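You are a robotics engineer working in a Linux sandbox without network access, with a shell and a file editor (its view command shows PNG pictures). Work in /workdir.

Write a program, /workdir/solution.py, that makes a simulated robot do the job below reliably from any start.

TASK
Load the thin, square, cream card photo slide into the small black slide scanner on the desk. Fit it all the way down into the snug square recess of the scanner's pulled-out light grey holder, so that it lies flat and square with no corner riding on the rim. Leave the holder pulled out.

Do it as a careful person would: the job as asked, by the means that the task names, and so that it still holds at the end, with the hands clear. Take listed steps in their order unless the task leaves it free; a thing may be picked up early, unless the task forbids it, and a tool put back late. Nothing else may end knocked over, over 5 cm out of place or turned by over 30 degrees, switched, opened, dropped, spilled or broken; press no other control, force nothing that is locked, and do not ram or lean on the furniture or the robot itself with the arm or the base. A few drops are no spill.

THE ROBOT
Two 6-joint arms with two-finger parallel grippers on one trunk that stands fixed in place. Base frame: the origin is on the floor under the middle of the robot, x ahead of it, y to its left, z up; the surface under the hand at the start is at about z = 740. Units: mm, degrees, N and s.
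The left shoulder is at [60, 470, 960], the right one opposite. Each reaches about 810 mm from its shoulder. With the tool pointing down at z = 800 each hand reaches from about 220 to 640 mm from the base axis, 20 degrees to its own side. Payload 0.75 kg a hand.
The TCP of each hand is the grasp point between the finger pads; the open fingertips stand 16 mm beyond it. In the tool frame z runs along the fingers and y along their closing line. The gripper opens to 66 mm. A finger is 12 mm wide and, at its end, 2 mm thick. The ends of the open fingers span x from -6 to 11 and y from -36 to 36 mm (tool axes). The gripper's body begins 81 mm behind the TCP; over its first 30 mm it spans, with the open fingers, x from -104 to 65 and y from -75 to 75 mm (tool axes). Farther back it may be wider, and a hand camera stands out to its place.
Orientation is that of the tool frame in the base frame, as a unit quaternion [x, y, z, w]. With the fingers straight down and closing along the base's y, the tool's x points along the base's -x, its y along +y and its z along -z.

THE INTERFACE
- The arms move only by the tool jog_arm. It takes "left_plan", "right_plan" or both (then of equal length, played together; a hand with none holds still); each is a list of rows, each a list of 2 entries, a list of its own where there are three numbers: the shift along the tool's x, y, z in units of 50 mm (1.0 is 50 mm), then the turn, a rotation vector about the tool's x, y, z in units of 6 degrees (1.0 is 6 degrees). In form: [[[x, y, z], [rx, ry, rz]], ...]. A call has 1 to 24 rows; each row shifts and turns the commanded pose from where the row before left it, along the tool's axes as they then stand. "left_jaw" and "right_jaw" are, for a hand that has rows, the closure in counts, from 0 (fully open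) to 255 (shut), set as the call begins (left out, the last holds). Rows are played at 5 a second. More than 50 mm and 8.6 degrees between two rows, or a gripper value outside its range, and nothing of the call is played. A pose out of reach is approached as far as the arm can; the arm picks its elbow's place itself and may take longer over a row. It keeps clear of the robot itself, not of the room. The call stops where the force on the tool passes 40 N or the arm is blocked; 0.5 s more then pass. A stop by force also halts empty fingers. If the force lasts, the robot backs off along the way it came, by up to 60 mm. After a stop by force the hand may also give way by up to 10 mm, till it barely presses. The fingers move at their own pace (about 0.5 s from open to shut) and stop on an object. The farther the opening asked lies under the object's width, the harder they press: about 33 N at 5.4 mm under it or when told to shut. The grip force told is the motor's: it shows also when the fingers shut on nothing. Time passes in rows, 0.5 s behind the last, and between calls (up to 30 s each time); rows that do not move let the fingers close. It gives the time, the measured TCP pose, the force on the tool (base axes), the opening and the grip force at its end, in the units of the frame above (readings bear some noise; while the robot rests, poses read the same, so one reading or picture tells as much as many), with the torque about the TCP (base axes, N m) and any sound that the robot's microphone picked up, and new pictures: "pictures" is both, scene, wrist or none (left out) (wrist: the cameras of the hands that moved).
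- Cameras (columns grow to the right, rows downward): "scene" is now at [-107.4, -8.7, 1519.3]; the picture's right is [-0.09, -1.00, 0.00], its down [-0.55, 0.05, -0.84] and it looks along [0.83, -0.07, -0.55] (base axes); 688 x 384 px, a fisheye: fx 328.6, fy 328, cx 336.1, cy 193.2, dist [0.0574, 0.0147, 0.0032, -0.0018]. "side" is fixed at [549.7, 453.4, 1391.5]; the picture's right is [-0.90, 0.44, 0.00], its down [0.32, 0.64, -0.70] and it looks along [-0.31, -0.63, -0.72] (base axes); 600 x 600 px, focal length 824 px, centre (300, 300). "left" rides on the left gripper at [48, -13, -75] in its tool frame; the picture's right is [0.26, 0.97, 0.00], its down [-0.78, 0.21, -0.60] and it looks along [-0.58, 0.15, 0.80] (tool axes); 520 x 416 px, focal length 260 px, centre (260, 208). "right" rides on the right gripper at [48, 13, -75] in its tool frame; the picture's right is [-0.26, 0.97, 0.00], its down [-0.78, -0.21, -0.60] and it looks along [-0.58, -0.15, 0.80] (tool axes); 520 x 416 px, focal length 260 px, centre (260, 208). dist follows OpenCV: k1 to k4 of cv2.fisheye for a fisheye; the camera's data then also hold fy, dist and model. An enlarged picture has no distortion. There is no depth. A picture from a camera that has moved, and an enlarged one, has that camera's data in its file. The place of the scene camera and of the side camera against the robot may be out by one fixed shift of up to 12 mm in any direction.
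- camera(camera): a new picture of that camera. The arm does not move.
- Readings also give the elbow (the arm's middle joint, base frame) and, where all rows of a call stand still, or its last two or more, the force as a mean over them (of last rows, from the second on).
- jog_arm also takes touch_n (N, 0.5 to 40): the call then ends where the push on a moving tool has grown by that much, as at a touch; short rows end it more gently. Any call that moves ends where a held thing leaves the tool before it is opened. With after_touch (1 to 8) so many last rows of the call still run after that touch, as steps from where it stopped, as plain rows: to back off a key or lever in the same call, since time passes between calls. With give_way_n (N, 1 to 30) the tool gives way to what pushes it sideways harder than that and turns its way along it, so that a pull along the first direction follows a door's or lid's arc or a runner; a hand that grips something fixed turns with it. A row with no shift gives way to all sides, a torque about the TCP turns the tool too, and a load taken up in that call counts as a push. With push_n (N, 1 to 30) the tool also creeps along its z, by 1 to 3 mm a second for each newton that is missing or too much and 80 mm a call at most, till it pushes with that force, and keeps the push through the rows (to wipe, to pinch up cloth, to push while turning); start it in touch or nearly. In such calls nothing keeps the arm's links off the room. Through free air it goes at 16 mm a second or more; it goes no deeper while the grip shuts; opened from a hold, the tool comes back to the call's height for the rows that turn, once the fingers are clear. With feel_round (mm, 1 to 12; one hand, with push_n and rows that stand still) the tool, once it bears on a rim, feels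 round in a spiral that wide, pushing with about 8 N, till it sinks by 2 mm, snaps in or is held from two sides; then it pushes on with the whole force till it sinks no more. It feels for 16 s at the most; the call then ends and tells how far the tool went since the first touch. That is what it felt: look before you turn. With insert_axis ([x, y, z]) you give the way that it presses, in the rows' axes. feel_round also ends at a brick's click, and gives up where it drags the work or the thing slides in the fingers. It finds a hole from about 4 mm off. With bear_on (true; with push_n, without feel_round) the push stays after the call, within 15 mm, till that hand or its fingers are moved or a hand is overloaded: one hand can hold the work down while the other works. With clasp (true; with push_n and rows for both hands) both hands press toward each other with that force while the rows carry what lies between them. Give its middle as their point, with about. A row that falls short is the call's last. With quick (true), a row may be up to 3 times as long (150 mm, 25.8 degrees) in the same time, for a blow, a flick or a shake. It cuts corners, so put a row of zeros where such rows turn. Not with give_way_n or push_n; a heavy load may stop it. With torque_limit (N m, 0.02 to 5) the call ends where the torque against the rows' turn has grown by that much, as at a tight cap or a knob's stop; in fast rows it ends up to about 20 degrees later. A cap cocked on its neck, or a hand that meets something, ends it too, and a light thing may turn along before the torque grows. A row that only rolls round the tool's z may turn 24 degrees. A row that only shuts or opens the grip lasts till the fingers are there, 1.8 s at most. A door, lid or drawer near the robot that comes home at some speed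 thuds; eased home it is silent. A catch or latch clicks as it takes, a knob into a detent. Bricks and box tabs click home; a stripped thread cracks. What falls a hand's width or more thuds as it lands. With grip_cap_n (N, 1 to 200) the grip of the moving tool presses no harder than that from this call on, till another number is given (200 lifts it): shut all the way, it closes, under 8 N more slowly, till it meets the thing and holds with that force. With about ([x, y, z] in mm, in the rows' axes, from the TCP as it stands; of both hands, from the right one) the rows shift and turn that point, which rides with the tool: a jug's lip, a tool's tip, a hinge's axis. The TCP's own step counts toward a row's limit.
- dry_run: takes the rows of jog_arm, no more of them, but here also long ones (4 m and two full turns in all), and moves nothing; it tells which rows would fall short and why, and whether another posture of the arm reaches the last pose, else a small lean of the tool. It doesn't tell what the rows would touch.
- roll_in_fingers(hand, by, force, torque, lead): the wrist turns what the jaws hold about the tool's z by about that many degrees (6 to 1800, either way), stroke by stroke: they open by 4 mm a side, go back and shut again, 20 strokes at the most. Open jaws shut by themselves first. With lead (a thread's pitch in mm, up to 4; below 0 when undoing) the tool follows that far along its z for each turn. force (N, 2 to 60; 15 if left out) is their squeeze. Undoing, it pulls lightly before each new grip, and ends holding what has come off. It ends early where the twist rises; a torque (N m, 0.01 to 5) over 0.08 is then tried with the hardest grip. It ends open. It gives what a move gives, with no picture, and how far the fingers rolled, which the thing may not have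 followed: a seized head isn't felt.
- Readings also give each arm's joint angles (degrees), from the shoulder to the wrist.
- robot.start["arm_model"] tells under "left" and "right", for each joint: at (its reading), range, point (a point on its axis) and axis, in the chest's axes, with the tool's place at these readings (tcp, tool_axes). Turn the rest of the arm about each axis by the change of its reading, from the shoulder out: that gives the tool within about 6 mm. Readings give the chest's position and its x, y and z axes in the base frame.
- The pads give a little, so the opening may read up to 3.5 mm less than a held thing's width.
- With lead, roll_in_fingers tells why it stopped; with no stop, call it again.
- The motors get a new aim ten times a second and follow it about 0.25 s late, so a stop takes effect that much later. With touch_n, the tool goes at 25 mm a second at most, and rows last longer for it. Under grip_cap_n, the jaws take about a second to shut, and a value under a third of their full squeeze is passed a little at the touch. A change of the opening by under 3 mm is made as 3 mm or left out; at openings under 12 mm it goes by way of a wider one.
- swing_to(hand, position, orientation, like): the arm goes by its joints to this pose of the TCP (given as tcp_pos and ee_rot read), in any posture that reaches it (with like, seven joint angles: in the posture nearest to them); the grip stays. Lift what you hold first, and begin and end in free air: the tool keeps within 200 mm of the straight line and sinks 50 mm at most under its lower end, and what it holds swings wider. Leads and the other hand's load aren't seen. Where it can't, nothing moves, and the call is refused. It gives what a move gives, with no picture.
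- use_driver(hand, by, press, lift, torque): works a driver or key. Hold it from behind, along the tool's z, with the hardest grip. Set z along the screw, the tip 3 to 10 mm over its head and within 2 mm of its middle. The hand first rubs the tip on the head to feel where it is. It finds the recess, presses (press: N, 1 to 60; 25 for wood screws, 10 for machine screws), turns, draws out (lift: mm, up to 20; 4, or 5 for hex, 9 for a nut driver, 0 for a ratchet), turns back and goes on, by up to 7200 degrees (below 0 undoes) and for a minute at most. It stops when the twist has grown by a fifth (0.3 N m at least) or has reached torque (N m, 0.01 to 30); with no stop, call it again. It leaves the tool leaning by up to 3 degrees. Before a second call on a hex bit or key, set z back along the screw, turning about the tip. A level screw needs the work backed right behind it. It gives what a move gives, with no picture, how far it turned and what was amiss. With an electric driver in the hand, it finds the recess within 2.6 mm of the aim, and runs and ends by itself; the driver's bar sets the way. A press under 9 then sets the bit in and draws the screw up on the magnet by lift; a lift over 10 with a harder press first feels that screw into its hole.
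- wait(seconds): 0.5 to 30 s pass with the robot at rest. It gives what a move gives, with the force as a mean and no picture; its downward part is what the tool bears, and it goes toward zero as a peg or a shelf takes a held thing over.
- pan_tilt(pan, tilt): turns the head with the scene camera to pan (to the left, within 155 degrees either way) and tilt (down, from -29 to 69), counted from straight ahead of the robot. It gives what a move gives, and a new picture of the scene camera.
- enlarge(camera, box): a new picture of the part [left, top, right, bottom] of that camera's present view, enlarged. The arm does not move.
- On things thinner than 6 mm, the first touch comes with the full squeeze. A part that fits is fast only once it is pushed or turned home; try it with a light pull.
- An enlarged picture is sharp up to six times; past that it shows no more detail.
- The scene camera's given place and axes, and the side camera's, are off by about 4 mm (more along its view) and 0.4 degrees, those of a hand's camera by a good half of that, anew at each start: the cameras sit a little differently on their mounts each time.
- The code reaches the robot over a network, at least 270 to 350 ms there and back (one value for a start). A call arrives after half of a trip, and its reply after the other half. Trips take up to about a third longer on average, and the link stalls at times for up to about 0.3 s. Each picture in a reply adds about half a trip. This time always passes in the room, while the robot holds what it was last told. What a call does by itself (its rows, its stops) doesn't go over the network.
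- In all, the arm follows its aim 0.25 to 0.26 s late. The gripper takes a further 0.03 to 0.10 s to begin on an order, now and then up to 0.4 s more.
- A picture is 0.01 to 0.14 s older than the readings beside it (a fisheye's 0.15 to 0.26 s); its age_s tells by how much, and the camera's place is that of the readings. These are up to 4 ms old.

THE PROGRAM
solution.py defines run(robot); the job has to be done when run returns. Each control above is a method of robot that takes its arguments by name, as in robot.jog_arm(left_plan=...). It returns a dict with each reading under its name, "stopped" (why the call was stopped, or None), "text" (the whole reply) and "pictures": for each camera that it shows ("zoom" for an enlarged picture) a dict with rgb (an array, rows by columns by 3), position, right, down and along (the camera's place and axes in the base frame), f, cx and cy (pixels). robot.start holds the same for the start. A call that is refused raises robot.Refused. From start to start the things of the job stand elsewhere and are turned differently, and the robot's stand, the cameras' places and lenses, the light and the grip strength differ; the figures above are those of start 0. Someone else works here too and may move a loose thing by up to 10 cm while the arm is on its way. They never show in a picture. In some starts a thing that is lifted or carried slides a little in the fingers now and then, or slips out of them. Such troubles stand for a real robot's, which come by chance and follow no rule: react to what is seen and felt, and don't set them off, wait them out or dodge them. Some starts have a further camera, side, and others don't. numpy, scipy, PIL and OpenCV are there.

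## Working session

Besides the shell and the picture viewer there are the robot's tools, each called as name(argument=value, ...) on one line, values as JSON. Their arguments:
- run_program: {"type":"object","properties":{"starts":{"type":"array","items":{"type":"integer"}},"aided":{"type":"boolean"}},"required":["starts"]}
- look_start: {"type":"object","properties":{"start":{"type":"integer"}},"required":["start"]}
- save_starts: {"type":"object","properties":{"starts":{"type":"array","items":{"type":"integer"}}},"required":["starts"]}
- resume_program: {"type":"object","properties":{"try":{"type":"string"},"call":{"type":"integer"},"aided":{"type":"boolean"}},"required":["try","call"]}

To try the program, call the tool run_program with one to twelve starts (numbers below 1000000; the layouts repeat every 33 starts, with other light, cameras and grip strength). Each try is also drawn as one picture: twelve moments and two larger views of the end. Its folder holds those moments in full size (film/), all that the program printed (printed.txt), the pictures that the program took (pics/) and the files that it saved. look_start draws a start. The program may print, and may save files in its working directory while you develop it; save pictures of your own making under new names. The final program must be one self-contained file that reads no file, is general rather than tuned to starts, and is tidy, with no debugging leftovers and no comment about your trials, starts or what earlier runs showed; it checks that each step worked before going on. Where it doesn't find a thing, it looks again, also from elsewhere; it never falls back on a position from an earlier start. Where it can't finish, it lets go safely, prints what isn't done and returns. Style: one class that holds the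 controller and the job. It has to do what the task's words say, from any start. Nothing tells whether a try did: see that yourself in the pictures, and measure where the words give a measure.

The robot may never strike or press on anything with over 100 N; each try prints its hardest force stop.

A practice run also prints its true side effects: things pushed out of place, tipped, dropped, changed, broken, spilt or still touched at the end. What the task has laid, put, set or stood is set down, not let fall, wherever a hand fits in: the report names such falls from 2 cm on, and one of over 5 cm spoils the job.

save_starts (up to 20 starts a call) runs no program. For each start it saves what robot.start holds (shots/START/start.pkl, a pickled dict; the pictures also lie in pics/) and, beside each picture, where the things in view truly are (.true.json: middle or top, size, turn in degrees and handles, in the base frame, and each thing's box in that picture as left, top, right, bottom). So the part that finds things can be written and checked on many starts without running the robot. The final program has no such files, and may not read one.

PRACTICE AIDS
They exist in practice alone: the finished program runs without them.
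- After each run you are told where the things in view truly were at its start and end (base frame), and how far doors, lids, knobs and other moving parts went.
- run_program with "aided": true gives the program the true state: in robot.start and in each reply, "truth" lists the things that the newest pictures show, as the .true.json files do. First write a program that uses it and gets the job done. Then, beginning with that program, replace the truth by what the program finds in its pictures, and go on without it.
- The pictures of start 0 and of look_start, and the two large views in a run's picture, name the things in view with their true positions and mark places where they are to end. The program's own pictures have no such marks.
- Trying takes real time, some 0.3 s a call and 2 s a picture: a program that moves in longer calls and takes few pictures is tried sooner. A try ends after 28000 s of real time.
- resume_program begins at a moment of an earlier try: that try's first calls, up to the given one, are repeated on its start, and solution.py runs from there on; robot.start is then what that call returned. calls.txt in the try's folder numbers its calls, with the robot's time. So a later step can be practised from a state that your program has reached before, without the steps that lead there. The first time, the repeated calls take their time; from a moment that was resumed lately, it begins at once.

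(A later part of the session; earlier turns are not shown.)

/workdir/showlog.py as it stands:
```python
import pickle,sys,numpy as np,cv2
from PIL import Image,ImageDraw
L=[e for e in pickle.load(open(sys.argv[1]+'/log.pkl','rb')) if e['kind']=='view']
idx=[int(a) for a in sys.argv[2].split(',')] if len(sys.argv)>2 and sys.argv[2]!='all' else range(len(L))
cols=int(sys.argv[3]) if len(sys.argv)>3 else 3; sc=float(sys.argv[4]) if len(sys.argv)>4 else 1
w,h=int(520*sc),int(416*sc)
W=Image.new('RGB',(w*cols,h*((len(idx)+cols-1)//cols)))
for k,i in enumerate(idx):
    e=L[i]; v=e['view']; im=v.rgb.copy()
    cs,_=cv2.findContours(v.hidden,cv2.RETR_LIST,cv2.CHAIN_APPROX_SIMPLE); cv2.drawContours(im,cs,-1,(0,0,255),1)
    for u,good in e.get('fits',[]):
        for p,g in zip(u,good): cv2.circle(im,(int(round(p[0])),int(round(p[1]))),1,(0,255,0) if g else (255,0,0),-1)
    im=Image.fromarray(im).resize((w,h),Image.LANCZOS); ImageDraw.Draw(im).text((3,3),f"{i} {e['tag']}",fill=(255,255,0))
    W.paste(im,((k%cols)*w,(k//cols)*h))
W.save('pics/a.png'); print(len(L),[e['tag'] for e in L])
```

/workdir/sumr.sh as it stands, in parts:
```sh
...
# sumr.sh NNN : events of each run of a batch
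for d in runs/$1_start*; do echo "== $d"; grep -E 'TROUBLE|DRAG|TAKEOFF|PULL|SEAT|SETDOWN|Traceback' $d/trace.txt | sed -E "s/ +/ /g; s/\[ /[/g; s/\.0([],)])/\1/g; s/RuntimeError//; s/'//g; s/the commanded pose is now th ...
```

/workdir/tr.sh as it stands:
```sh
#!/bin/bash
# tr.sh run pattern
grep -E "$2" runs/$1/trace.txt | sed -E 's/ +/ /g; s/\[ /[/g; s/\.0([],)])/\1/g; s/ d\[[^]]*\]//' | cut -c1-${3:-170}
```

run_program(starts=[5,14,24,29,17,27,16,26], aided=true)

```text
start 5: the program ran to its end; ended at 242 s after 126 calls; force stops 0; side effects: none; picture: runs/023_start5/film.png
truly, at the start (base frame, mm): beach slide middle [413.0, -6.0, 741.0], turned -97.0 degrees; slide scanner holder well top [480.0, 50.0, 762.0], turned -90.0 degrees; slide scanner scan button middle [570.0, 20.0, 851.0], slid to -0.0 (shut 0.0, open 3.0); slide scanner power button middle [570.0, 80.0, 851.0], slid to -0.0 (shut 0.0, open 3.0); slide scanner holder middle [462.0, 50.0, 764.0], slid to 85.0 (shut 0.0, open 85.0); slide scanner middle [575.0, 50.0, 795.0], turned -90.0 degrees; wireless memory key middle [500.0, 250.0, 747.0], turned -90.0 degrees
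truly, at the end (base frame, mm): beach slide middle [479.0, 51.0, 765.0], turned 0.0 degrees; slide scanner holder well top [480.0, 51.0, 762.0], turned -90.0 degrees; wireless memory key middle [500.0, 250.0, 747.0], turned -90.0 degrees; slide scanner power button middle [570.0, 80.0, 851.0], slid to -0.0 (shut 0.0, open 3.0); slide scanner holder middle [462.0, 51.0, 764.0], slid to 84.4 (shut 0.0, open 85.0); slide scanner scan button middle [570.0, 20.0, 851.0], slid to -0.0 (shut 0.0, open 3.0); slide scanner middle [575.0, 50.0, 795.0], turned -90.0 degrees
truly, parts that move: slide scanner scan button slides from 0 (shut) to 3 (open) mm: -0 at the start, -0 to -0 on the way, -0 at the end; slide scanner power button slides from 0 (shut) to 3 (open) mm: -0 at the start, -0 to -0 on the way, -0 at the end; slide scanner holder slides from 0 (shut) to 85 (open) mm: 85 at the start, 82.3 to 85 on the way, 84.4 at the end
Trouble: the left hand was stopped: stopped in row 16 (left hand): the held thing left the tool; the commanded pose is now the measured one
Trouble: the left hand did not get to [426.  36. 801. -22. -12.  -1.]
Trouble: the slide is no longer where it was
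The slide lies in the recess.

start 14: the program ran to its end; ended at 394 s after 222 calls; force stops 0; side effects: none; picture: runs/023_start14/film.png
truly, at the start (base frame, mm): beach slide middle [402.0, -23.0, 741.0], turned 131.0 degrees; slide scanner holder well top [430.0, 50.0, 762.0], turned -90.0 degrees; slide scanner scan button middle [520.0, 20.0, 851.0], slid to -0.0 (shut 0.0, open 3.0); slide scanner power button middle [520.0, 80.0, 851.0], slid to -0.0 (shut 0.0, open 3.0); slide scanner holder middle [412.0, 50.0, 764.0], slid to 85.0 (shut 0.0, open 85.0); wireless memory key middle [446.0, 250.0, 747.0], turned -90.0 degrees; slide scanner middle [525.0, 50.0, 795.0], turned -90.0 degrees; slide scanner cord middle [661.0, 141.0, 784.0]
truly, at the end (base frame, mm): beach slide middle [402.0, -23.0, 741.0], turned 131.0 degrees; slide scanner holder well top [430.0, 50.0, 762.0], turned -90.0 degrees; wireless memory key middle [446.0, 250.0, 747.0], turned -90.0 degrees; slide scanner power button middle [520.0, 80.0, 851.0], slid to -0.0 (shut 0.0, open 3.0); slide scanner holder middle [412.0, 50.0, 764.0], slid to 85.0 (shut 0.0, open 85.0); slide scanner scan button middle [520.0, 20.0, 851.0], slid to -0.0 (shut 0.0, open 3.0); slide scanner middle [525.0, 50.0, 795.0], turned -90.0 degrees
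truly, parts that move: slide scanner scan button slides from 0 (shut) to 3 (open) mm: -0 at the start, -0 to -0 on the way, -0 at the end; slide scanner power button slides from 0 (shut) to 3 (open) mm: -0 at the start, -0 to -0 on the way, -0 at the end; slide scanner holder slides from 0 (shut) to 85 (open) mm: 85 at the start, 85 to 85 on the way, 85 at the end
Trouble: the slide is no longer where it was
Trouble: the slide is no longer where it was
Trouble: the slide is no longer where it was
Trouble: the slide is no longer where it was
Trouble: the slide is no longer where it was
Trouble: the slide is no longer where it was
Trouble: the slide is no longer where it was
Trouble: the slide is no longer where it was
Trouble: the slide is no longer where it was
Trouble: the slide is no longer where it was
Trouble: the slide is no longer where it was
Trouble: the slide is no longer where it was
Trouble: the slide is no longer where it was
Trouble: the slide is no longer where it was
Trouble: the slide is no longer where it was
Trouble: the slide is no longer where it was
Not done: the slide is not seated in the pulled-out holder.

start 24: the program ran to its end; ended at 110 s after 61 calls; force stops 0; side effects: none; picture: runs/023_start24/film.png
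truly, at the start (base frame, mm): beach slide middle [430.0, -36.0, 741.0], turned 157.0 degrees; slide scanner holder well top [480.0, 50.0, 762.0], turned -90.0 degrees; wireless memory key middle [342.0, 250.0, 747.0], turned -90.0 degrees; slide scanner power button middle [570.0, 80.0, 851.0], slid to -0.0 (shut 0.0, open 3.0); slide scanner holder middle [462.0, 50.0, 764.0], slid to 85.0 (shut 0.0, open 85.0); slide scanner scan button middle [570.0, 20.0, 851.0], slid to -0.0 (shut 0.0, open 3.0); slide scanner middle [575.0, 50.0, 795.0], turned -90.0 degrees
truly, at the end (base frame, mm): beach slide middle [479.0, 53.0, 765.0], turned 89.0 degrees; slide scanner holder well top [479.0, 52.0, 762.0], turned -91.0 degrees; wireless memory key middle [342.0, 250.0, 747.0], turned -90.0 degrees; slide scanner power button middle [570.0, 81.0, 851.0], slid to -0.0 (shut 0.0, open 3.0); slide scanner holder middle [461.0, 53.0, 764.0], slid to 85.0 (shut 0.0, open 85.0); slide scanner scan button middle [569.0, 21.0, 851.0], slid to -0.0 (shut 0.0, open 3.0); slide scanner middle [574.0, 51.0, 795.0], turned -91.0 degrees
truly, parts that move: slide scanner power button slides from 0 (shut) to 3 (open) mm: -0 at the start, -0 to -0 on the way, -0 at the end; slide scanner holder slides from 0 (shut) to 85 (open) mm: 85 at the start, 85 to 85 on the way, 85 at the end; slide scanner scan button slides from 0 (shut) to 3 (open) mm: -0 at the start, -0 to -0 on the way, -0 at the end
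The slide lies in the recess.

start 29: the program ran to its end; ended at 167 s after 91 calls; force stops 0; side effects: none; picture: runs/023_start29/film.png
truly, at the start (base frame, mm): beach slide middle [384.0, -10.0, 741.0], turned -34.0 degrees; slide scanner holder well top [530.0, 50.0, 762.0], turned -90.0 degrees; wireless memory key middle [414.0, 250.0, 747.0], turned -90.0 degrees; slide scanner holder middle [512.0, 50.0, 764.0], slid to 85.0 (shut 0.0, open 85.0); slide scanner scan button middle [620.0, 20.0, 851.0], slid to -0.0 (shut 0.0, open 3.0); slide scanner power button middle [620.0, 80.0, 851.0], slid to -0.0 (shut 0.0, open 3.0); slide scanner middle [625.0, 50.0, 795.0], turned -90.0 degrees
truly, at the end (base frame, mm): beach slide middle [530.0, 50.0, 765.0], turned 0.0 degrees; slide scanner holder well top [530.0, 50.0, 762.0], turned -90.0 degrees; wireless memory key middle [414.0, 250.0, 747.0], turned -90.0 degrees; slide scanner power button middle [620.0, 80.0, 851.0], slid to -0.0 (shut 0.0, open 3.0); slide scanner holder middle [512.0, 50.0, 764.0], slid to 85.0 (shut 0.0, open 85.0)
truly, parts that move: slide scanner holder slides from 0 (shut) to 85 (open) mm: 85 at the start, 85 to 85 on the way, 85 at the end; slide scanner scan button slides from 0 (shut) to 3 (open) mm: -0 at the start, -0 to -0 on the way, -0 at the end; slide scanner power button slides from 0 (shut) to 3 (open) mm: -0 at the start, -0 to -0 on the way, -0 at the end
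Trouble: the slide is no longer where it was
Trouble: the left hand was stopped: stopped in row 5 (left hand): the held thing left the tool; the commanded pose is now the measured one
Trouble: the left hand did not get to [421.  83. 802. -28. -17.  -0.]
Trouble: the left hand was stopped: stopped in row 5 (left hand): the held thing left the tool; the commanded pose is now the measured one
Trouble: the left hand did not get to [425.  81. 799. -26. -18.   0.]
The slide lies in the recess.

start 17: the program ran to its end; ended at 1711 s after 1089 calls; force stops 0; side effects: none; picture: runs/023_start17/film.png
truly, at the start (base frame, mm): beach slide middle [256.0, 57.0, 741.0], turned 118.0 degrees; slide scanner holder well top [269.0, 339.0, 762.0], turned -45.0 degrees; slide scanner power button middle [311.0, 424.0, 851.0], slid to -0.0 (shut 0.0, open 3.0); slide scanner scan button middle [354.0, 382.0, 851.0], slid to -0.0 (shut 0.0, open 3.0); slide scanner middle [336.0, 407.0, 795.0], turned -45.0 degrees; slide scanner holder middle [256.0, 327.0, 764.0], slid to 85.0 (shut 0.0, open 85.0); slide scanner cord middle [367.0, 567.0, 784.0]; slide scanner plug middle [368.0, 651.0, 753.0], turned -45.0 degrees
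truly, at the end (base frame, mm): beach slide middle [256.0, 57.0, 741.0], turned 118.0 degrees; slide scanner holder well top [269.0, 339.0, 762.0], turned -45.0 degrees; slide scanner scan button middle [354.0, 382.0, 851.0], slid to -0.0 (shut 0.0, open 3.0); slide scanner power button middle [311.0, 424.0, 851.0], slid to -0.0 (shut 0.0, open 3.0); slide scanner middle [336.0, 407.0, 795.0], turned -45.0 degrees; slide scanner holder middle [256.0, 327.0, 764.0], slid to 85.0 (shut 0.0, open 85.0); slide scanner cord middle [367.0, 567.0, 784.0]; slide scanner plug middle [368.0, 651.0, 753.0], turned -45.0 degrees
truly, parts that move: slide scanner power button slides from 0 (shut) to 3 (open) mm: -0 at the start, -0 to -0 on the way, -0 at the end; slide scanner scan button slides from 0 (shut) to 3 (open) mm: -0 at the start, -0 to -0 on the way, -0 at the end; slide scanner holder slides from 0 (shut) to 85 (open) mm: 85 at the start, 85 to 85 on the way, 85 at the end
Trouble: the scanner's holder was not found
Trouble: the scanner's holder was not found
Trouble: the scanner's holder was not found
Trouble: the scanner's holder was not found
Trouble: the scanner's holder was not found
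Trouble: the scanner's holder was not found
Trouble: the scanner's holder was not found
Trouble: the scanner's holder was not found
Trouble: the scanner's holder was not found
Trouble: the scanner's holder was not found
Trouble: the scanner's holder was not found
Trouble: the scanner's holder was not found
Trouble: the scanner's holder was not found
Trouble: the scanner's holder was not found
Trouble: the scanner's holder was not found
Trouble: the scanner's holder was not found
Not done: the slide is not seated in the pulled-out holder.

start 27: the program ran to its end; ended at 1648 s after 1110 calls; force stops 0; side effects: none; picture: runs/023_start27/film.png
truly, at the start (base frame, mm): beach slide middle [229.0, 51.0, 741.0], turned -91.0 degrees; slide scanner holder well top [269.0, 339.0, 762.0], turned -45.0 degrees; slide scanner power button middle [311.0, 424.0, 851.0], slid to -0.0 (shut 0.0, open 3.0); slide scanner scan button middle [354.0, 382.0, 851.0], slid to -0.0 (shut 0.0, open 3.0); slide scanner middle [336.0, 407.0, 795.0], turned -45.0 degrees; slide scanner cord middle [367.0, 567.0, 784.0]; slide scanner holder middle [256.0, 327.0, 764.0], slid to 85.0 (shut 0.0, open 85.0); slide scanner plug middle [368.0, 651.0, 753.0], turned -45.0 degrees
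truly, at the end (base frame, mm): beach slide middle [229.0, 51.0, 741.0], turned -91.0 degrees; slide scanner holder well top [269.0, 339.0, 762.0], turned -45.0 degrees; slide scanner scan button middle [354.0, 382.0, 851.0], slid to -0.0 (shut 0.0, open 3.0); slide scanner power button middle [311.0, 424.0, 851.0], slid to -0.0 (shut 0.0, open 3.0); slide scanner middle [336.0, 407.0, 795.0], turned -45.0 degrees; slide scanner holder middle [256.0, 327.0, 764.0], slid to 85.0 (shut 0.0, open 85.0); slide scanner cord middle [367.0, 567.0, 784.0]; slide scanner plug middle [368.0, 651.0, 753.0], turned -45.0 degrees
truly, parts that move: slide scanner power button slides from 0 (shut) to 3 (open) mm: -0 at the start, -0 to -0 on the way, -0 at the end; slide scanner scan button slides from 0 (shut) to 3 (open) mm: -0 at the start, -0 to -0 on the way, -0 at the end; slide scanner holder slides from 0 (shut) to 85 (open) mm: 85 at the start, 85 to 85 on the way, 85 at the end
Trouble: the scanner's holder was not found
Trouble: the scanner's holder was not found
Trouble: the scanner's holder was not found
Trouble: the scanner's holder was not found
Trouble: the scanner's holder was not found
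Trouble: the scanner's holder was not found
Trouble: the scanner's holder was not found
Trouble: the scanner's holder was not found
Trouble: the scanner's holder was not found
Trouble: the scanner's holder was not found
Trouble: the scanner's holder was not found
Trouble: the scanner's holder was not found
Trouble: the scanner's holder was not found
Trouble: the scanner's holder was not found
Trouble: the scanner's holder was not found
Trouble: the scanner's holder was not found
Not done: the slide is not seated in the pulled-out holder.

start 16: the program ran to its end; ended at 1201 s after 683 calls; force stops 0; side effects: none; picture: runs/023_start16/film.png
truly, at the start (base frame, mm): beach slide middle [355.0, -39.0, 741.0], turned -55.0 degrees; slide scanner holder well top [430.0, 50.0, 762.0], turned -90.0 degrees; slide scanner power button middle [520.0, 80.0, 851.0], slid to -0.0 (shut 0.0, open 3.0); slide scanner scan button middle [520.0, 20.0, 851.0], slid to -0.0 (shut 0.0, open 3.0); slide scanner holder middle [412.0, 50.0, 764.0], slid to 85.0 (shut 0.0, open 85.0); wireless memory key middle [380.0, 327.0, 747.0], turned -90.0 degrees; slide scanner middle [525.0, 50.0, 795.0], turned -90.0 degrees; slide scanner cord middle [661.0, 142.0, 784.0]; slide scanner plug middle [720.0, 200.0, 753.0], turned -90.0 degrees
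truly, at the end (base frame, mm): beach slide middle [386.0, 30.0, 741.0], turned -46.0 degrees; slide scanner holder well top [430.0, 50.0, 762.0], turned -90.0 degrees; wireless memory key middle [380.0, 327.0, 747.0], turned -90.0 degrees; slide scanner power button middle [520.0, 80.0, 851.0], slid to -0.0 (shut 0.0, open 3.0); slide scanner holder middle [412.0, 50.0, 764.0], slid to 85.0 (shut 0.0, open 85.0); slide scanner middle [525.0, 50.0, 795.0], turned -90.0 degrees; slide scanner scan button middle [520.0, 20.0, 851.0], slid to -0.0 (shut 0.0, open 3.0); slide scanner cord middle [661.0, 142.0, 784.0]
truly, parts that move: slide scanner power button slides from 0 (shut) to 3 (open) mm: -0 at the start, -0 to -0 on the way, -0 at the end; slide scanner scan button slides from 0 (shut) to 3 (open) mm: -0 at the start, -0 to -0 on the way, -0 at the end; slide scanner holder slides from 0 (shut) to 85 (open) mm: 85 at the start, 85 to 85 on the way, 85 at the end
Trouble: the slide is no longer where it was
Trouble: the slide is no longer where it was
Trouble: the slide was not found
Trouble: the slide was not found
Trouble: the slide was not found
Trouble: the slide was not found
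Trouble: the slide was not found
Trouble: the slide is no longer where it was
Trouble: the slide was not found
Trouble: the slide was not found
Trouble: the slide was not found
Trouble: the slide was not found
Trouble: the slide was not found
Not done: the slide is not seated in the pulled-out holder.

start 26: the program ran to its end; ended at 187 s after 99 calls; force stops 0; side effects: none; picture: runs/023_start26/film.png
truly, at the start (base frame, mm): beach slide middle [416.0, -76.0, 741.0], turned -28.0 degrees; slide scanner holder well top [430.0, 50.0, 762.0], turned -90.0 degrees; slide scanner scan button middle [520.0, 20.0, 851.0], slid to -0.0 (shut 0.0, open 3.0); slide scanner power button middle [520.0, 80.0, 851.0], slid to -0.0 (shut 0.0, open 3.0); slide scanner holder middle [412.0, 50.0, 764.0], slid to 85.0 (shut 0.0, open 85.0); wireless memory key middle [380.0, 177.0, 747.0], turned -90.0 degrees; slide scanner middle [525.0, 50.0, 795.0], turned -90.0 degrees
truly, at the end (base frame, mm): beach slide middle [434.0, 51.0, 765.0], turned -1.0 degrees; slide scanner holder well top [433.0, 50.0, 762.0], turned -90.0 degrees; wireless memory key middle [380.0, 177.0, 747.0], turned -90.0 degrees; slide scanner power button middle [520.0, 80.0, 851.0], slid to -0.0 (shut 0.0, open 3.0); slide scanner holder middle [415.0, 51.0, 764.0], slid to 81.9 (shut 0.0, open 85.0); slide scanner scan button middle [520.0, 20.0, 851.0], slid to -0.0 (shut 0.0, open 3.0); slide scanner middle [525.0, 50.0, 795.0], turned -90.0 degrees; slide scanner cord middle [660.0, 141.0, 784.0]
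truly, parts that move: slide scanner scan button slides from 0 (shut) to 3 (open) mm: -0 at the start, -0 to -0 on the way, -0 at the end; slide scanner power button slides from 0 (shut) to 3 (open) mm: -0 at the start, -0 to -0 on the way, -0 at the end; slide scanner holder slides from 0 (shut) to 85 (open) mm: 85 at the start, 81.7 to 85 on the way, 81.9 at the end
Trouble: the left hand was stopped: stopped in row 9 (left hand): the held thing left the tool; the commanded pose is now the measured one
Trouble: the left hand did not get to [386.  50. 801.  -1. -12.  -0.]
The slide lies in the recess.
```

```bash
cd /workdir && for s in 5 29 26; do echo == $s; ./tr.sh 023_start$s 'TROUBLE|DRAG|TAKEOFF|PULL|SEAT|SETDOWN|HELD|jaw 0|touch|OFF' 190 | sed -E "s/RuntimeError//; s/'//g; s/the commanded pose is now the measured one//; s/the left hand was stopped: stopped in//"; done
```

```text
== 5
 27.2 DRAG left [-17. 18. 0. -127.2 0. 0. ] 10 [-30. -52. 0. 0. 0. 0.]
 32.5 jaw 0 27.3 0.1 ([413, -6, 741], -97, 0, [740, 743])
 43.4 touch [1.7 0.2 -0.3 0.2 -0.4 0.1] [-11.67, 18.74, 8.43]
 69.8 touch [-0.2 1.5 -0.9 -0.5 0.3 -0. ] [-15.89, 21.6, 8.84]
 72.2 jaw 0 49.3 11.9 ([407, -19, 741], -96, 0, [740, 743])
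 73.8 HELD [1. 0.2 1.1 -179.9 -11.5 0. ]
 79.3 TROUBLE ( row 16 (left hand): the held thing left the tool; ) [step, fetch, load, ca
 83.7 TROUBLE in free_hand (the left hand did not get to [426. 36. 801. -22. -12. -1.]) [free_hand, let_go, lift_off, move, move] ([410, -1, 741], -25, 0, [740, 743])
 95.6 SEAT None pushed 0.0 ([410, -1, 741], -25, 0, [740, 743])
 103.2 DRAG left [17. 18. 0. -159.2 0. 0. ] 10 [-30. -52. 0. 0. 0. 0.]
 109.5 jaw 0 31.0 0.1 ([410, -1, 741], -25, 0, [740, 743])
 117.2 TROUBLE (the slide is no longer where it was) [step, fetch, drag, drag, close_in] ([410, -1, 741], -25, 0, [740, 743])
 128.5 DRAG left [17. 18. 0. -199.1 0. 0. ] 10 [-10.4 -59.1 0. 0. 0. 0. ]
 133.5 jaw 0 27.3 0.0 ([410, -1, 741], -25, 0, [740, 743])
 143.8 touch [1.7 -3. 3.7 -0.2 -0.8 -0.3] [-13.08, 18.01, 11.89]
 174.1 touch [1.2 1.7 -0.7 -0.1 -0.2 0.4] [-11.31, -13.41, 8.89]
 176.6 jaw 0 49.3 12.4 ([409, -54, 741], -22, 0, [740, 743])
 178.3 HELD [-0.4 0. 1.8 -179.7 -10.4 -0.1]
 178.3 SETDOWN right [360. -15. 743.7 -3.1 0. 0. ]
 181.6 HELD [-0.5 0. 1.8 -179.8 -10.4 -0.2]
 185.9 touch [2.5 2.1 -1.3 -0.3 -0.2 0.4] [-4.74, -9.67, 9.06]
 212.2 touch [-2.4 -1.3 0.1 -0.6 0.1 -0. ] [-14.05, 21.98, 10.98]
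 214.7 jaw 0 49.3 13.3 ([365, -17, 742], -1, 0, [740, 743])
 216.3 HELD [2.2 0.3 0.5 -179.6 -11.7 -0.1]
 220.5 HELD [2.1 0.2 0.8 -179.6 -11.9 0.3]
 220.5 OFF [-47.9 -0.9 15.5 -179.9 -0. 0.4] F [15.71, -20.57, -6.04] ([432, 49, 776], 0, 2, [774, 779])
 223.9 HELD [1.8 0. 1.6 -180. -12.3 0.2]
 223.9 OFF [-1.4 4.6 14. 179.8 -0.6 -0.1] F [-18.48, 19.03, 2.36] ([479, 55, 775], 0, 1, [773, 777])
 226.7 HELD [2.3 0.2 0.7 -179.4 -11.9 -0.1]
 226.7 OFF [-1. 1. 3.7 -179.7 -0. -0.6] F [-16.68, 18.8, 4.86] ([480, 51, 766], 0, 2, [763, 768])
 235.7 SEAT [-2.7 0.1 4.3 0.2 1.6 -0.2] pushed 1.3 ([479, 51, 765], 0, 0, [763, 766])
== 29
 30.3 TROUBLE (the slide is no longer where it was) [step, fetch, close_in] ([388, 48, 741], -39, 0, [740, 743])
 52.2 touch [-0.2 1.3 -0.1 0.7 0. -0.2] [-14.38, 14.46, 16.24]
 54.7 jaw 0 49.2 13.2 ([390, 87, 742], -42, 0, [740, 744])
 56.5 HELD [0.1 0.1 1.2 179.4 -17.8 -0. ]
 59.5 TROUBLE ( row 5 (left hand): the held thing left the tool; ) [step, fetch, load, car
 64.0 TROUBLE in free_hand (the left hand did not get to [421. 83. 802. -28. -17. -0.]) [free_hand, let_go, lift_off, move, move] ([396, 85, 741], -39, 0, [740, 743])
 75.8 SEAT None pushed 0.0 ([396, 85, 741], -39, 0, [740, 743])
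 95.0 touch [-1.3 0.5 0.2 0.5 0.2 -0.1] [-13.67, 15.26, 13.59]
 97.4 jaw 0 49.2 12.7 ([395, 84, 742], -39, 0, [740, 743])
 99.2 HELD [-1.1 0.2 1.8 179.3 -18.2 0.2]
 102.5 TROUBLE ( row 5 (left hand): the held thing left the tool; ) [step, fetch, load, ca
 107.0 TROUBLE in free_hand (the left hand did not get to [425. 81. 799. -26. -18. 0.]) [free_hand, let_go, lift_off, move, move] ([399, 84, 741], -38, 0, [740, 743])
 118.6 SEAT None pushed 0.0 ([399, 84, 741], -38, 0, [740, 743])
 137.5 touch [-0.3 -0.9 -0. 0.3 -0. -0.2] [-15.33, 16.11, 13.24]
 139.9 jaw 0 49.2 11.9 ([399, 83, 742], -37, 0, [740, 744])
 141.7 HELD [-1.1 0.1 1.9 179.3 -18.2 0. ]
 145.7 HELD [-0.4 0.1 0.8 -179.9 -17.8 -0.8]
 145.7 OFF [-44.1 1.6 16. -179.3 0.3 -0.8] F [-13.72, 14.98, 3.13] ([489, 52, 777], 1, 1, [775, 779])
 149.0 HELD [-0.4 0.1 0.7 -179.9 -17.6 -0.7]
 149.0 OFF [3.8 2.9 11.7 -179.7 0. 0. ] F [-22.27, 21.16, 1.97] ([533, 53, 773], 0, 0, [772, 775])
 151.6 HELD [-0.2 0.2 0.5 -179.8 -17.8 -0.9]
 151.6 OFF [-1.7 -0.2 3.5 -179.9 -0.3 -0.3] F [5.14, -4.79, 4.5] ([529, 50, 766], 0, 0, [764, 767])
 160.8 SEAT [-2.3 -0.8 4. 0.2 0.8 -0. ] pushed -0.1 ([530, 50, 765], 0, 0, [763, 766])
== 26
 43.9 touch [-2.1 4. 1. 0. 0.4 0.4] [-14.02, -15.78, 12.77]
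 46.5 jaw 0 49.2 12.0 ([418, -73, 742], -28, 0, [740, 743])
 48.2 HELD [3.7 0.1 -1.1 179.2 -25.7 0.8]
 48.2 SETDOWN right [315. 0. 743.8 1.8 0. 0. ]
 52.1 HELD [3.4 -0.4 -0.6 -0.5 26.7 0.1]
 55.5 touch [0.9 2.4 -0.7 -0.3 -0.2 0.5] [-4.49, -13.13, 8.86]
 82.5 touch [-0.1 -1.4 -0.6 0.3 0.1 -0.3] [-10.7, 19.93, 8.39]
 85.0 jaw 0 49.2 12.7 ([323, -9, 742], -1, 0, [740, 743])
 86.8 HELD [-0.2 0.3 1.3 -179.9 -12. -0.2]
 90.7 TROUBLE ( row 9 (left hand): the held thing left the tool; ) [step, fetch, load, car
 95.2 TROUBLE in free_hand (the left hand did not get to [386. 50. 801. -1. -12. -0.]) [free_hand, let_go, lift_off, move, move] ([365, 35, 772], 0, 0, [771, 774])
 107.1 SEAT [-65.2 -15.9 12.8 -0.2 3.3 0.2] pushed 0.3 ([365, 35, 772], 0, 0, [771, 774])
 107.1 TAKEOFF [-65.2 -15.9 12.8 -0.2 3.3 0.2]
 113.7 SEAT [-65.8 -16.1 12.7 0.1 1.8 0.2] pushed 0.9 ([365, 35, 772], 0, 0, [771, 774])
 116.1 SEAT [-65.5 -16.1 11.9 -0. 1.3 0.1] pushed 1.5 ([365, 35, 772], 0, 0, [771, 774])
 121.8 jaw 0 49.2 12.7 ([368, 36, 772], 0, 0, [770, 774])
 123.5 HELD [3.7 0.3 0.5 -179.6 -12. -0. ]
 125.9 SETDOWN left [315. 45. 742.8 -0.7 0. 0. ]
 128.5 HELD [3.9 0.4 0.3 -179.6 -11.9 -0.2]
 133.2 touch [-0.1 -0.8 -2.9 -0.3 -0.1 -0.1] [-2.42, 0.57, 15.32]
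 156.7 touch [-0.4 -1.1 -0.3 -0.1 0.2 0.1] [-9.81, 15.33, 9.69]
 159.2 jaw 0 49.2 12.3 ([313, 42, 742], 0, 0, [740, 743])
 160.9 HELD [0.4 0.3 1.2 -179.8 -11.8 0.5]
 164.6 HELD [0.4 0.3 1.1 -179.8 -11.7 0.3]
 164.6 OFF [-47. -1.6 17.2 179.8 0.4 0.2] F [-11, 16.39, 2.85] ([387, 49, 778], 0, 2, [775, 780])
 168.1 HELD [0.3 0.2 1.4 -179.7 -11.8 0.4]
 168.1 OFF [2. -0.9 14.5 179.3 0.3 0.4] F [-13.98, 17.56, 2.76] ([435, 49, 776], -1, 2, [774, 779])
 171.0 HELD [0.4 0.3 1.2 -179.7 -11.7 0.3]
 171.0 OFF [1. 1.1 4.8 -180. 0.1 -0.2] F [2.48, -2.39, 5.16] ([434, 51, 767], 0, 2, [765, 770])
 180.3 SEAT [0.8 0.5 3.2 -0.2 2. 0.2] pushed 2.6 ([434, 51, 765], -1, 0, [763, 766])
```

```bash
cd /workdir && ./tr.sh 023_start14 '.' 190 | sed -n 14,36p; echo; ./tr.sh 023_start17 '.' 190 | head -12
```

```text
 13.9 [] spot slide None ['0.76 [407.8 -26.8 742.5 130.9]', '0.32 [779.3 -433.2 743.3 86.5]']
 13.9 [] spot slide right ['0.91 [405.3 -23.3 743.1 -51. ]']
 13.9 [] spot slide left ['0.88 [397.5 -30.2 744.6 -48.9]']
 13.9 [] spot slide None ['0.51 [403.2 -26.6 741.5 -49.2]']
 13.9 plan_grasp left 1 (46,) None
 13.9 plan_grasp right 9 (33,) None
 13.9 plan_grasp left 9 (33,) None
 13.9 plan_drag right (array([17., -18., 0., 51., 0., 0.]), 26, array([-10.4, -59.1, 0. , 0. , 0. , 0. ]))
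 23.6 swing l [340. 376. 990. 0. 0. 0.] 
 25.6 swing r [382.8 -23.3 900. 0. -8. 0. ] 
 25.6 calibrate right False [47.3 12.7 -73.9]
 25.6 [6] spot holder right ['0.60 [433.5 48.3 761.1 -1.7]']
 25.6 [6] spot slide right ['0.91 [402.7 -24.9 742.7 -50.6]']
 25.6 [7] locate slide [402.8 -24.8 742. -50.8 0. -1. ] seen 1.00 sup 1.00 1.00 hand [-12. -21. 150. 50.8 -7.9 -0.1] skew [0.6 -0.8]
 25.6 plan_grasp right 9 (28,) None
 25.6 plan_drag right (array([17. , -18. , 0. , 130.8, 0. , 0. ]), 10, array([-10.4, -59.1, 0. , 0. , 0. , 0. ]))
 25.6 DRAG right [17. -18. 0. 130.8 0. 0. ] 10 [-10.4 -59.1 0. 0. 0. 0. ]
 31.1 jaw 0 26.8 0.1 ([402, -23, 741], 131, 0, [740, 743])
 35.8 move r [398.9 -63.8 833. 80. -10. -0. ] err [-1.9 -1.9 -1.1 0.5 0.1 -0.1] elbow 77
 35.8 calibrate right False [47.3 12.7 -73.9]
 35.8 [8] locate slide [403.5 -25.4 743.5 -51.1 -0.3 0.2] seen 0.80 sup 1.00 1.00 hand [28.6 -30. 87.8 131.6 -9.9 0.2] skew [0.7 -0.4]
 38.2 move r [398.2 -57.4 785.1 79.7 -10. 0. ] err [-0.2 -0.8 0. -0.1 -0. 0.2] elbow 77
 38.2 calibrate right False [47.3 12.7 -73.9]

 0.0 [] spot holder None ['0.88 [288.4 342.2 757.1 45. ]', '0.44 [539.5 -200. 763.3 -147. ]', '0.40 [260.2 323.5 760.8 -150.7]']
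 0.0 [] spot holder right ['0.45 [587.9 -100.4 759.2 -37.6]', '0.38 [538.1 -76.6 760.5 160.7]', '0.36 [564.1 -89.9 757.6 162.1]']
 0.0 [] spot holder left ['0.37 [487.4 470.7 759.7 53.2]']
 0.0 [] spot holder None ['0.76 [264. 336.6 758.3 45.3]']
 9.5 swing r [340. -376. 990. 0. 0. 0.] 
 11.8 swing l [243.3 297.1 907.9 45. -15. 0. ] 
 11.8 calibrate left True [46.4 -14.7 -73.7]
 11.8 [1] spot holder left ['0.71 [258.1 333.4 755.9 48. ]']
 11.8 [2] locate holder [257.9 333.2 756.1 48.1 -0.3 -1.4] seen 0.79 sup 0.99 0.00 hand [-36.7 -17.6 151.5 -3.4 -14.3 1.6] skew [0.7 1.2]
 16.4 swing l [340. 376. 990. 0. 0. 0.] 
 18.3 [] spot holder None ['0.90 [286.4 339.2 755.9 44.7]', '0.42 [256.2 -192.1 760.6 76.6]']
 18.3 [] spot holder None ['0.35 [797. -449.7 763.7 47.2]']
```

```bash
cd /workdir && ./tr.sh 023_start16 'TROUBLE|DRAG|locate slide|spot (slide|holder) (left|right)' 170 | sed -n 2,24p | sed -E 's/ hand \[.*//'; python3 showlog.py runs/023_start14 5,9,10 3 0.8 >/dev/null; mv pics/a.png pics/b.png; python3 showlog.py runs/023_start16 9,10,11,12,13,14 3 0.8 > /dev/null; python3 -c "
from PIL import Image
a,b=Image.open('/workdir/pics/b.png'),Image.open('/workdir/pics/a.png'); w=Image.new('RGB',(a.width,a.height+b.height)); w.paste(a,(0,0)); w.paste(b,(0,a.height)); w.save('/workdir/pics/a.png')"
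```

```text
 0.0 [] spot holder left ['0.66 [430.7 26. 772.7 -0.8]']
 10.8 [1] spot holder left ['0.85 [424.8 30.8 763. -1.1]', '0.38 [523.3 13.8 756.2 -96.7]', '0.36 [521.9 47.8 756.7 101.3]']
 18.0 [] spot slide right []
 18.0 [] spot slide left []
 29.0 [6] spot holder right ['0.68 [426.2 35.5 751.9 1.9]']
 29.0 [6] spot slide right ['0.90 [353.2 -59. 740.1 127.3]']
 29.0 [7] locate slide [353.6 -58.8 739.3 127.4 1.4 4. ] seen 1.00 sup 1.00 1.00
 34.7 [8] locate slide [360.4 -49.3 741.4 127.3 -0. 0.2] seen 1.00 sup 1.00 1.00
 37.3 [9] locate slide None
 37.3 TROUBLE RuntimeError('the slide is no longer where it was') ['step', 'fetch', 'close_in'] ([380, 29, 741], -47, 0, [740, 743])
 45.8 [10] spot holder left ['0.79 [429.1 39.4 762.9 -0.8]']
 45.8 [10] spot slide left ['0.27 [374.8 17.9 746.3 -47.8]']
 45.8 [11] locate slide [375. 18. 746. 132.2 -0.2 -0.1] seen 0.43 sup 1.00 1.00
 45.8 DRAG left [-17. 18. 0. -132.2 0. 0. ] 18 [-30. -52. 0. 0. 0. 0.]
 55.0 [12] locate slide [370.1 18.1 743.3 131.6 -0.2 1.1] seen 0.66 sup 0.97 0.91
 57.6 [13] locate slide [372.3 19.5 743.3 132.3 -0.1 0.2] seen 0.39 sup 1.00 0.73
 60.4 [14] locate slide [371.3 18.7 745.6 132.3 0. 0. ] seen 0.31 sup 1.00 0.50
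 81.5 [15] spot holder right ['0.86 [433.3 45.4 764.1 1.3]']
 81.5 [15] spot slide right ['0.29 [384.4 16.8 745.4 -44.4]']
 81.5 [16] locate slide [385.5 17.9 743.3 135.3 0.1 0.5] seen 0.51 sup 1.00 1.00
 81.5 DRAG right [-17. 18. 0. -95.3 0. 0. ] 26 [-30. -52. 0. 0. 0. 0.]
 89.4 [17] locate slide [391.4 14.4 740.1 134.3 1. -0.2] seen 0.80 sup 0.95 0.96
 92.0 [18] locate slide [389.9 14.4 739.2 134.4 -0. 0. ] seen 0.43 sup 1.00 1.00
```

View /workdir/pics/a.png

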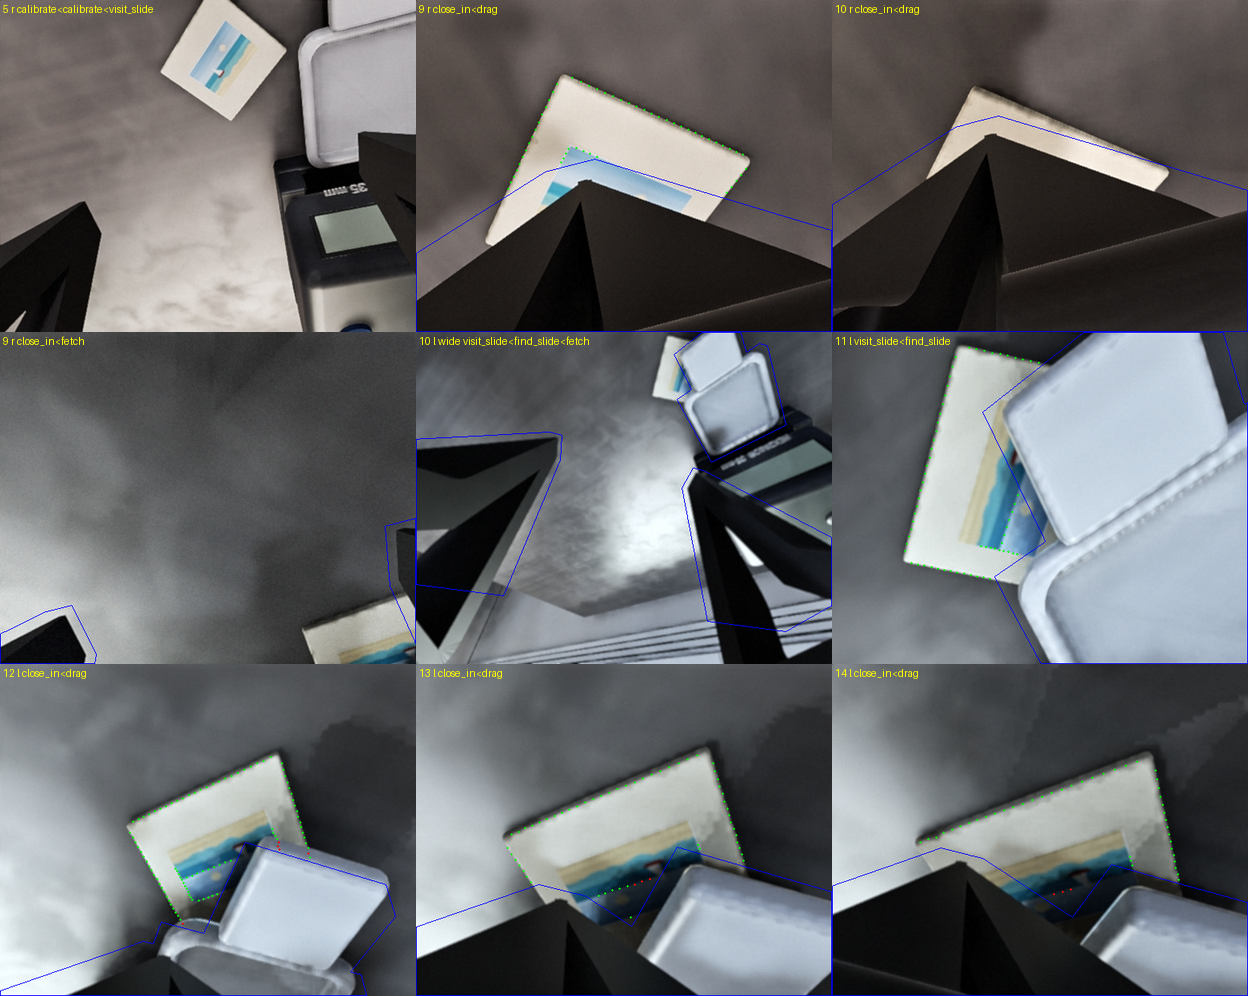

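```bash
cd /workdir && for s in 16 5; do echo == $s; grep -A2 -B2 -E '^ *[0-9.]+ touch' runs/023_start$s/trace.txt | sed -E 's/ +/ /g; s/\[ /[/g; s/ d\[[^]]*\]//; s/seen.*hand/hand/' | cut -c1-150 | head -${N:-17}; done; ls runs/013_start0 runs/012_start0 runs/011_start0 runs/010_start0 | head -40; grep -l -i drag runs/*/solution.py | head
```

```text
== 16
 60.4 [14] locate slide [371.3 18.7 745.6 132.3 0. 0. ] hand [-15.1 21.3 11. -132.1 -18.2 -0.2] skew [3.6 -0.7]
 63.2 move l [369.4 -6. 743.1 0. -18. 0. ] err [-1.1 -1.7 2.5 0.2 -0.1 -0.4] elbow 71
 64.7 touch [-0.6 -2.7 -1.5 0.1 -0.3 -0.5] [-8.59, 14.98, 9.45]
 69.2 move l [338.8 -60.7 741.6 0.1 -18.3 -0.5] err [3.4 1.6 1. 0.2 -0.3 0.2] elbow 55
 71.5 move l [342.2 -59.1 764.7 0.3 -18.5 -0.3] err [-1.7 -3.8 2.6 -0.2 -0.2 -0.3] elbow 55
--
 94.7 [19] locate slide [389.1 13.3 740.1 134.9 -0. 0. ] hand [-14.7 26.1 10.8 -95.7 -25.8 -0.3] skew [4.6 -2. ]
 97.5 move r [388.4 -11.4 737.6 39.6 -26. -0. ] err [-0.8 1.1 3.5 0. -0.1 0.1] elbow 82
 97.5 touch [-0.8 1.1 -0.5 0. -0.1 0.1] [-10.36, -14.22, 8.13]
 102.0 move r [357.7 -62.3 737.1 39.7 -26.1 0.1] err [0.2 0.9 1.8 -0.2 -0.4 0.3] elbow 100
 104.3 move r [357.8 -61.4 760.9 39.5 -26.6 0.3] err [0.5 0.4 1.9 -0.1 -0.3 0.2] elbow 101
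--
 124.6 [24] locate slide [388.6 16.4 740. 135.9 -0.1 0. ] hand [-16. 21.8 11.8 -96.2 -17.9 -0.3] skew [4. -2.5]
 127.5 move r [388.3 -8.4 737.4 40. -18. 0. ] err [0.1 1.3 3.8 0.2 -0.2 0.2] elbow 72
 127.5 touch [0.1 1.3 -0.2 0.2 -0.2 0.2] [-11.71, -15.77, 8.74]
 132.0 move r [358.4 -59.1 737.2 40.2 -18.2 0.2] err [1. 1.3 1.6 -0.1 -0.2 0.2] elbow 92
 134.3 move r [359.4 -57.7 760.9 40. -18.4 0.4] err [0.1 0.3 -0.1 -0.1 -0. 0. ] elbow 92
== 5
 40.4 [9] locate slide [410.8 -0.6 743.3 88. -0.2 -0.4] hand [-15.4 18.4 13. -127.5 -10.1 -0.4] skew [2.3 -1.3]
 43.4 move l [392. -17.1 740.7 -39.2 -10. -0. ] err [1.7 0.2 3.7 0.2 -0.4 0.1] elbow 60
 43.4 touch [1.7 0.2 -0.3 0.2 -0.4 0.1] [-11.67, 18.74, 8.43]
 47.9 move l [363.6 -68.9 740.4 -38.9 -10.4 0.1] err [5.2 2.9 0.8 -0. -0.2 0.4] elbow 44
 50.2 move l [368.9 -65.9 763.2 -39. -10.6 0.6] err [-2.5 -3.1 -1. -0.3 0.2 -0.2] elbow 43
--
 66.9 [14] locate slide [408.4 -17.1 745.8 89.7 0.2 0.1] hand [4.1 1.3 12.8 -179.9 -11.6 0.1] skew [1.8 -2.4]
 69.8 move l [408.4 -16.9 740.7 -90.3 -12. 0. ] err [-0.2 1.5 3.1 -0.5 0.3 -0. ] elbow 53
 69.8 touch [-0.2 1.5 -0.9 -0.5 0.3 -0. ] [-15.89, 21.6, 8.84]
 72.2 jaw 0 49.3 11.9 ([407.0, -19.0, 741.0], -96.0, 0, [740.0, 743.0])
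 73.8 move l [408. -15.8 752.1 -91. -11.8 0.1] err [0.6 0.5 -0.7 -0. 0.2 0.2] elbow 53
--
 141.0 [26] locate slide [412.4 5.8 739.3 160.3 0.1 -0.2] hand [23.3 17.8 16.1 160.3 -9.7 -0. ] skew [2.2 -2.8]
 143.8 move l [390.2 -5.5 736.7 -38.7 -10. 0. ] err [1.7 -3. 7.7 -0.2 -0.8 -0.3] elbow 63
 143.8 touch [1.7 -3. 3.7 -0.2 -0.8 -0.3] [-13.08, 18.01, 11.89]
 148.4 move l [381.4 -67.7 740.4 -39. -10.8 -0.3] err [2.3 0.6 3.7 -0. -0.5 0. ] elbow 38
 150.7 move l [383.8 -67. 766.1 -39. -11.3 -0.2] err [-2.4 -1.8 1.1 0.1 -0.3 -0.2] elbow 38
runs/010_start0:
calls.txt
film
film.png
log.pkl
pics
printed.txt
solution.py
trace.txt

runs/011_start0:
calls.txt
film
film.png
log.pkl
pics
printed.txt
solution.py
trace.txt

runs/012_start0:
calls.txt
film
film.png
pics
printed.txt
solution.py

runs/013_start0:
calls.txt
film
film.png
pics
printed.txt
solution.py
runs/018_start13/solution.py
runs/018_start2/solution.py
runs/019_start14/solution.py
runs/019_start17/solution.py
runs/019_start25/solution.py
runs/019_start27/solution.py
runs/019_start29/solution.py
runs/019_start31/solution.py
runs/019_start5/solution.py
runs/019_start9/solution.py
```

```bash
cd /workdir && for r in 018_start13 018_start2; do grep -n -E 'jaw|touch|DRAG|drag' runs/$r/trace.txt | sed -E 's/ +/ /g' | cut -c1-130 | head -14; done; awk '/def recover/{f++} f==2' runs/018_start13/solution.py | head -40; python3 showlog.py runs/023_start16 14,15,16,19,21,24 3 0.6 >/dev/null
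```

```text
32: 37.7 jaw 66.0 65.9 0.1 ([414.0, -41.0, 741.0], -171.0, 0, [740.0, 743.0])
55: 62.7 touch [-0.8 0.9 -0.4 -0.3 0.2 0.1] [-13.97, -15.1, 11.16]
56: 65.2 jaw 0 49.1 14.1 ([414.0, -40.0, 742.0], -171.0, 0, [740.0, 743.0])
62: 75.1 touch [-0.5 -0.8 -2. -0. -0.1 -0.3] [-4.07, -6.87, 13.0]
63: 77.2 jaw 66.0 65.9 0.1 ([370.0, 9.0, 741.0], -176.0, 0, [740.0, 743.0])
65: 81.8 jaw 36.0 36.0 0.0 ([370.0, 9.0, 741.0], -176.0, 0, [740.0, 743.0])
67: 84.2 touch [-0.4 1.4 -0.4 0. -0.3 0.3] [0.07, 3.03, 9.3]
70: 92.1 jaw 66.0 65.9 0.0 ([348.0, -6.0, 741.0], -171.0, 0, [740.0, 743.0])
71: 92.1 DRAGGED ([348.0, -6.0, 741.0], -171.0, 0, [740.0, 743.0])
86: 112.3 touch [-2.1 -1.8 0.4 0. 0.2 -0. ] [-14.72, 25.26, 12.52]
87: 114.8 jaw 0 49.1 13.6 ([349.0, -7.0, 742.0], -171.0, 0, [740.0, 743.0])
102: 129.3 jaw 53.5 51.0 0.0 ([480.0, 100.0, 765.0], -180.0, 0, [763.0, 766.0])
104: 133.8 jaw 66.0 65.9 0.0 ([479.0, 101.0, 765.0], 180.0, 0, [763.0, 766.0])
110: 140.5 jaw 36.0 36.0 0.1 ([479.0, 101.0, 765.0], 180.0, 0, [763.0, 766.0])
34: 36.0 touch [ 2.2 -0.7 0.2 0.3 -0.1 0.2] [2.85, -3.72, 19.14]
35: 38.5 jaw 0 49.2 12.5 ([231.0, -131.0, 742.0], -126.0, 0, [740.0, 743.0])
41: 48.7 touch [ 1.5 2.1 -1.9 0.2 -0.4 0.3] [-12.24, -17.24, 11.69]
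42: 50.9 jaw 66.0 65.7 0.0 ([303.0, -31.0, 741.0], -89.0, 0, [740.0, 743.0])
44: 55.3 jaw 36.0 38.1 0.2 ([303.0, -31.0, 741.0], -89.0, 0, [740.0, 743.0])
46: 72.2 touch [ 1.3 1.9 0.6 -0.1 -0.4 -0.1] [7.13, 13.79, -3.16]
49: 80.0 jaw 66.0 66.0 0.0 ([283.0, -46.0, 741.0], -79.0, 0, [740.0, 743.0])
50: 80.0 DRAGGED ([283.0, -46.0, 741.0], -79.0, 0, [740.0, 743.0])
65: 101.7 touch [ 0.6 -2.2 -1.2 -0.3 -0.1 -0.6] [-4.21, 7.55, 11.06]
66: 104.2 jaw 0 49.2 12.8 ([284.0, -48.0, 742.0], -80.0, 0, [740.0, 743.0])
81: 119.3 jaw 53.5 52.5 0.2 ([381.0, 99.0, 765.0], -90.0, 0, [763.0, 766.0])
83: 123.8 jaw 66.0 66.0 0.0 ([381.0, 99.0, 765.0], -90.0, 0, [763.0, 766.0])
89: 130.7 jaw 36.0 38.1 0.1 ([381.0, 99.0, 765.0], -90.0, 0, [763.0, 766.0])
91: 132.8 touch [ 3. -1.5 -0.6 0. -0.6 -0.3] [4.29, -4.65, 10.3]
    def recover(self, trouble):
        self.say('TROUBLE', trouble, self.truth()); super().recover(trouble)
    def is_seated(self, seat):
        if not super().is_seated(seat): return False
        for shift in ([-5, 0, 0, 0, 0, 0], [0, 3, 0, 4, 0, 0], [6, 0, 0, 0, 0, 0]):
            slide = self.compose(self.holder_pose, seat)
            self.move('left', self.above(slide, self.lean, 15), pace=12.0)
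            self.drag('left', slide * [1, 1, 1, 1, 0, 0], self.lean, np.array(shift, float))
            seat = self.inspect(); self.say('DRAGGED', shift, [t['now'] for t in self.now['truth'] if t['name'] == 'slide scanner holder'])
        return True
    def set_down(self, hand, spot, holder):
        super().set_down(hand, spot, holder)
        slide = self.hint * [1, 1, 1, 1, 0, 0]
        self.drag(hand, slide, 10, np.array([-30., -20, 0, 10, 0, 0]))
        self.close_up(hand, self.footprint(self.slide, slide, 50)); self.say('DRAGGED', self.truth())

def run(robot):
    d = Dev(robot)
    try: d.work()
    except Exception: d.say(traceback.format_exc()); print(traceback.format_exc()[-300:])
    pickle.dump(d.log, open('log.pkl', 'wb')); open('trace.txt', 'w').write('\n'.join(d.lines) + '\n')
```

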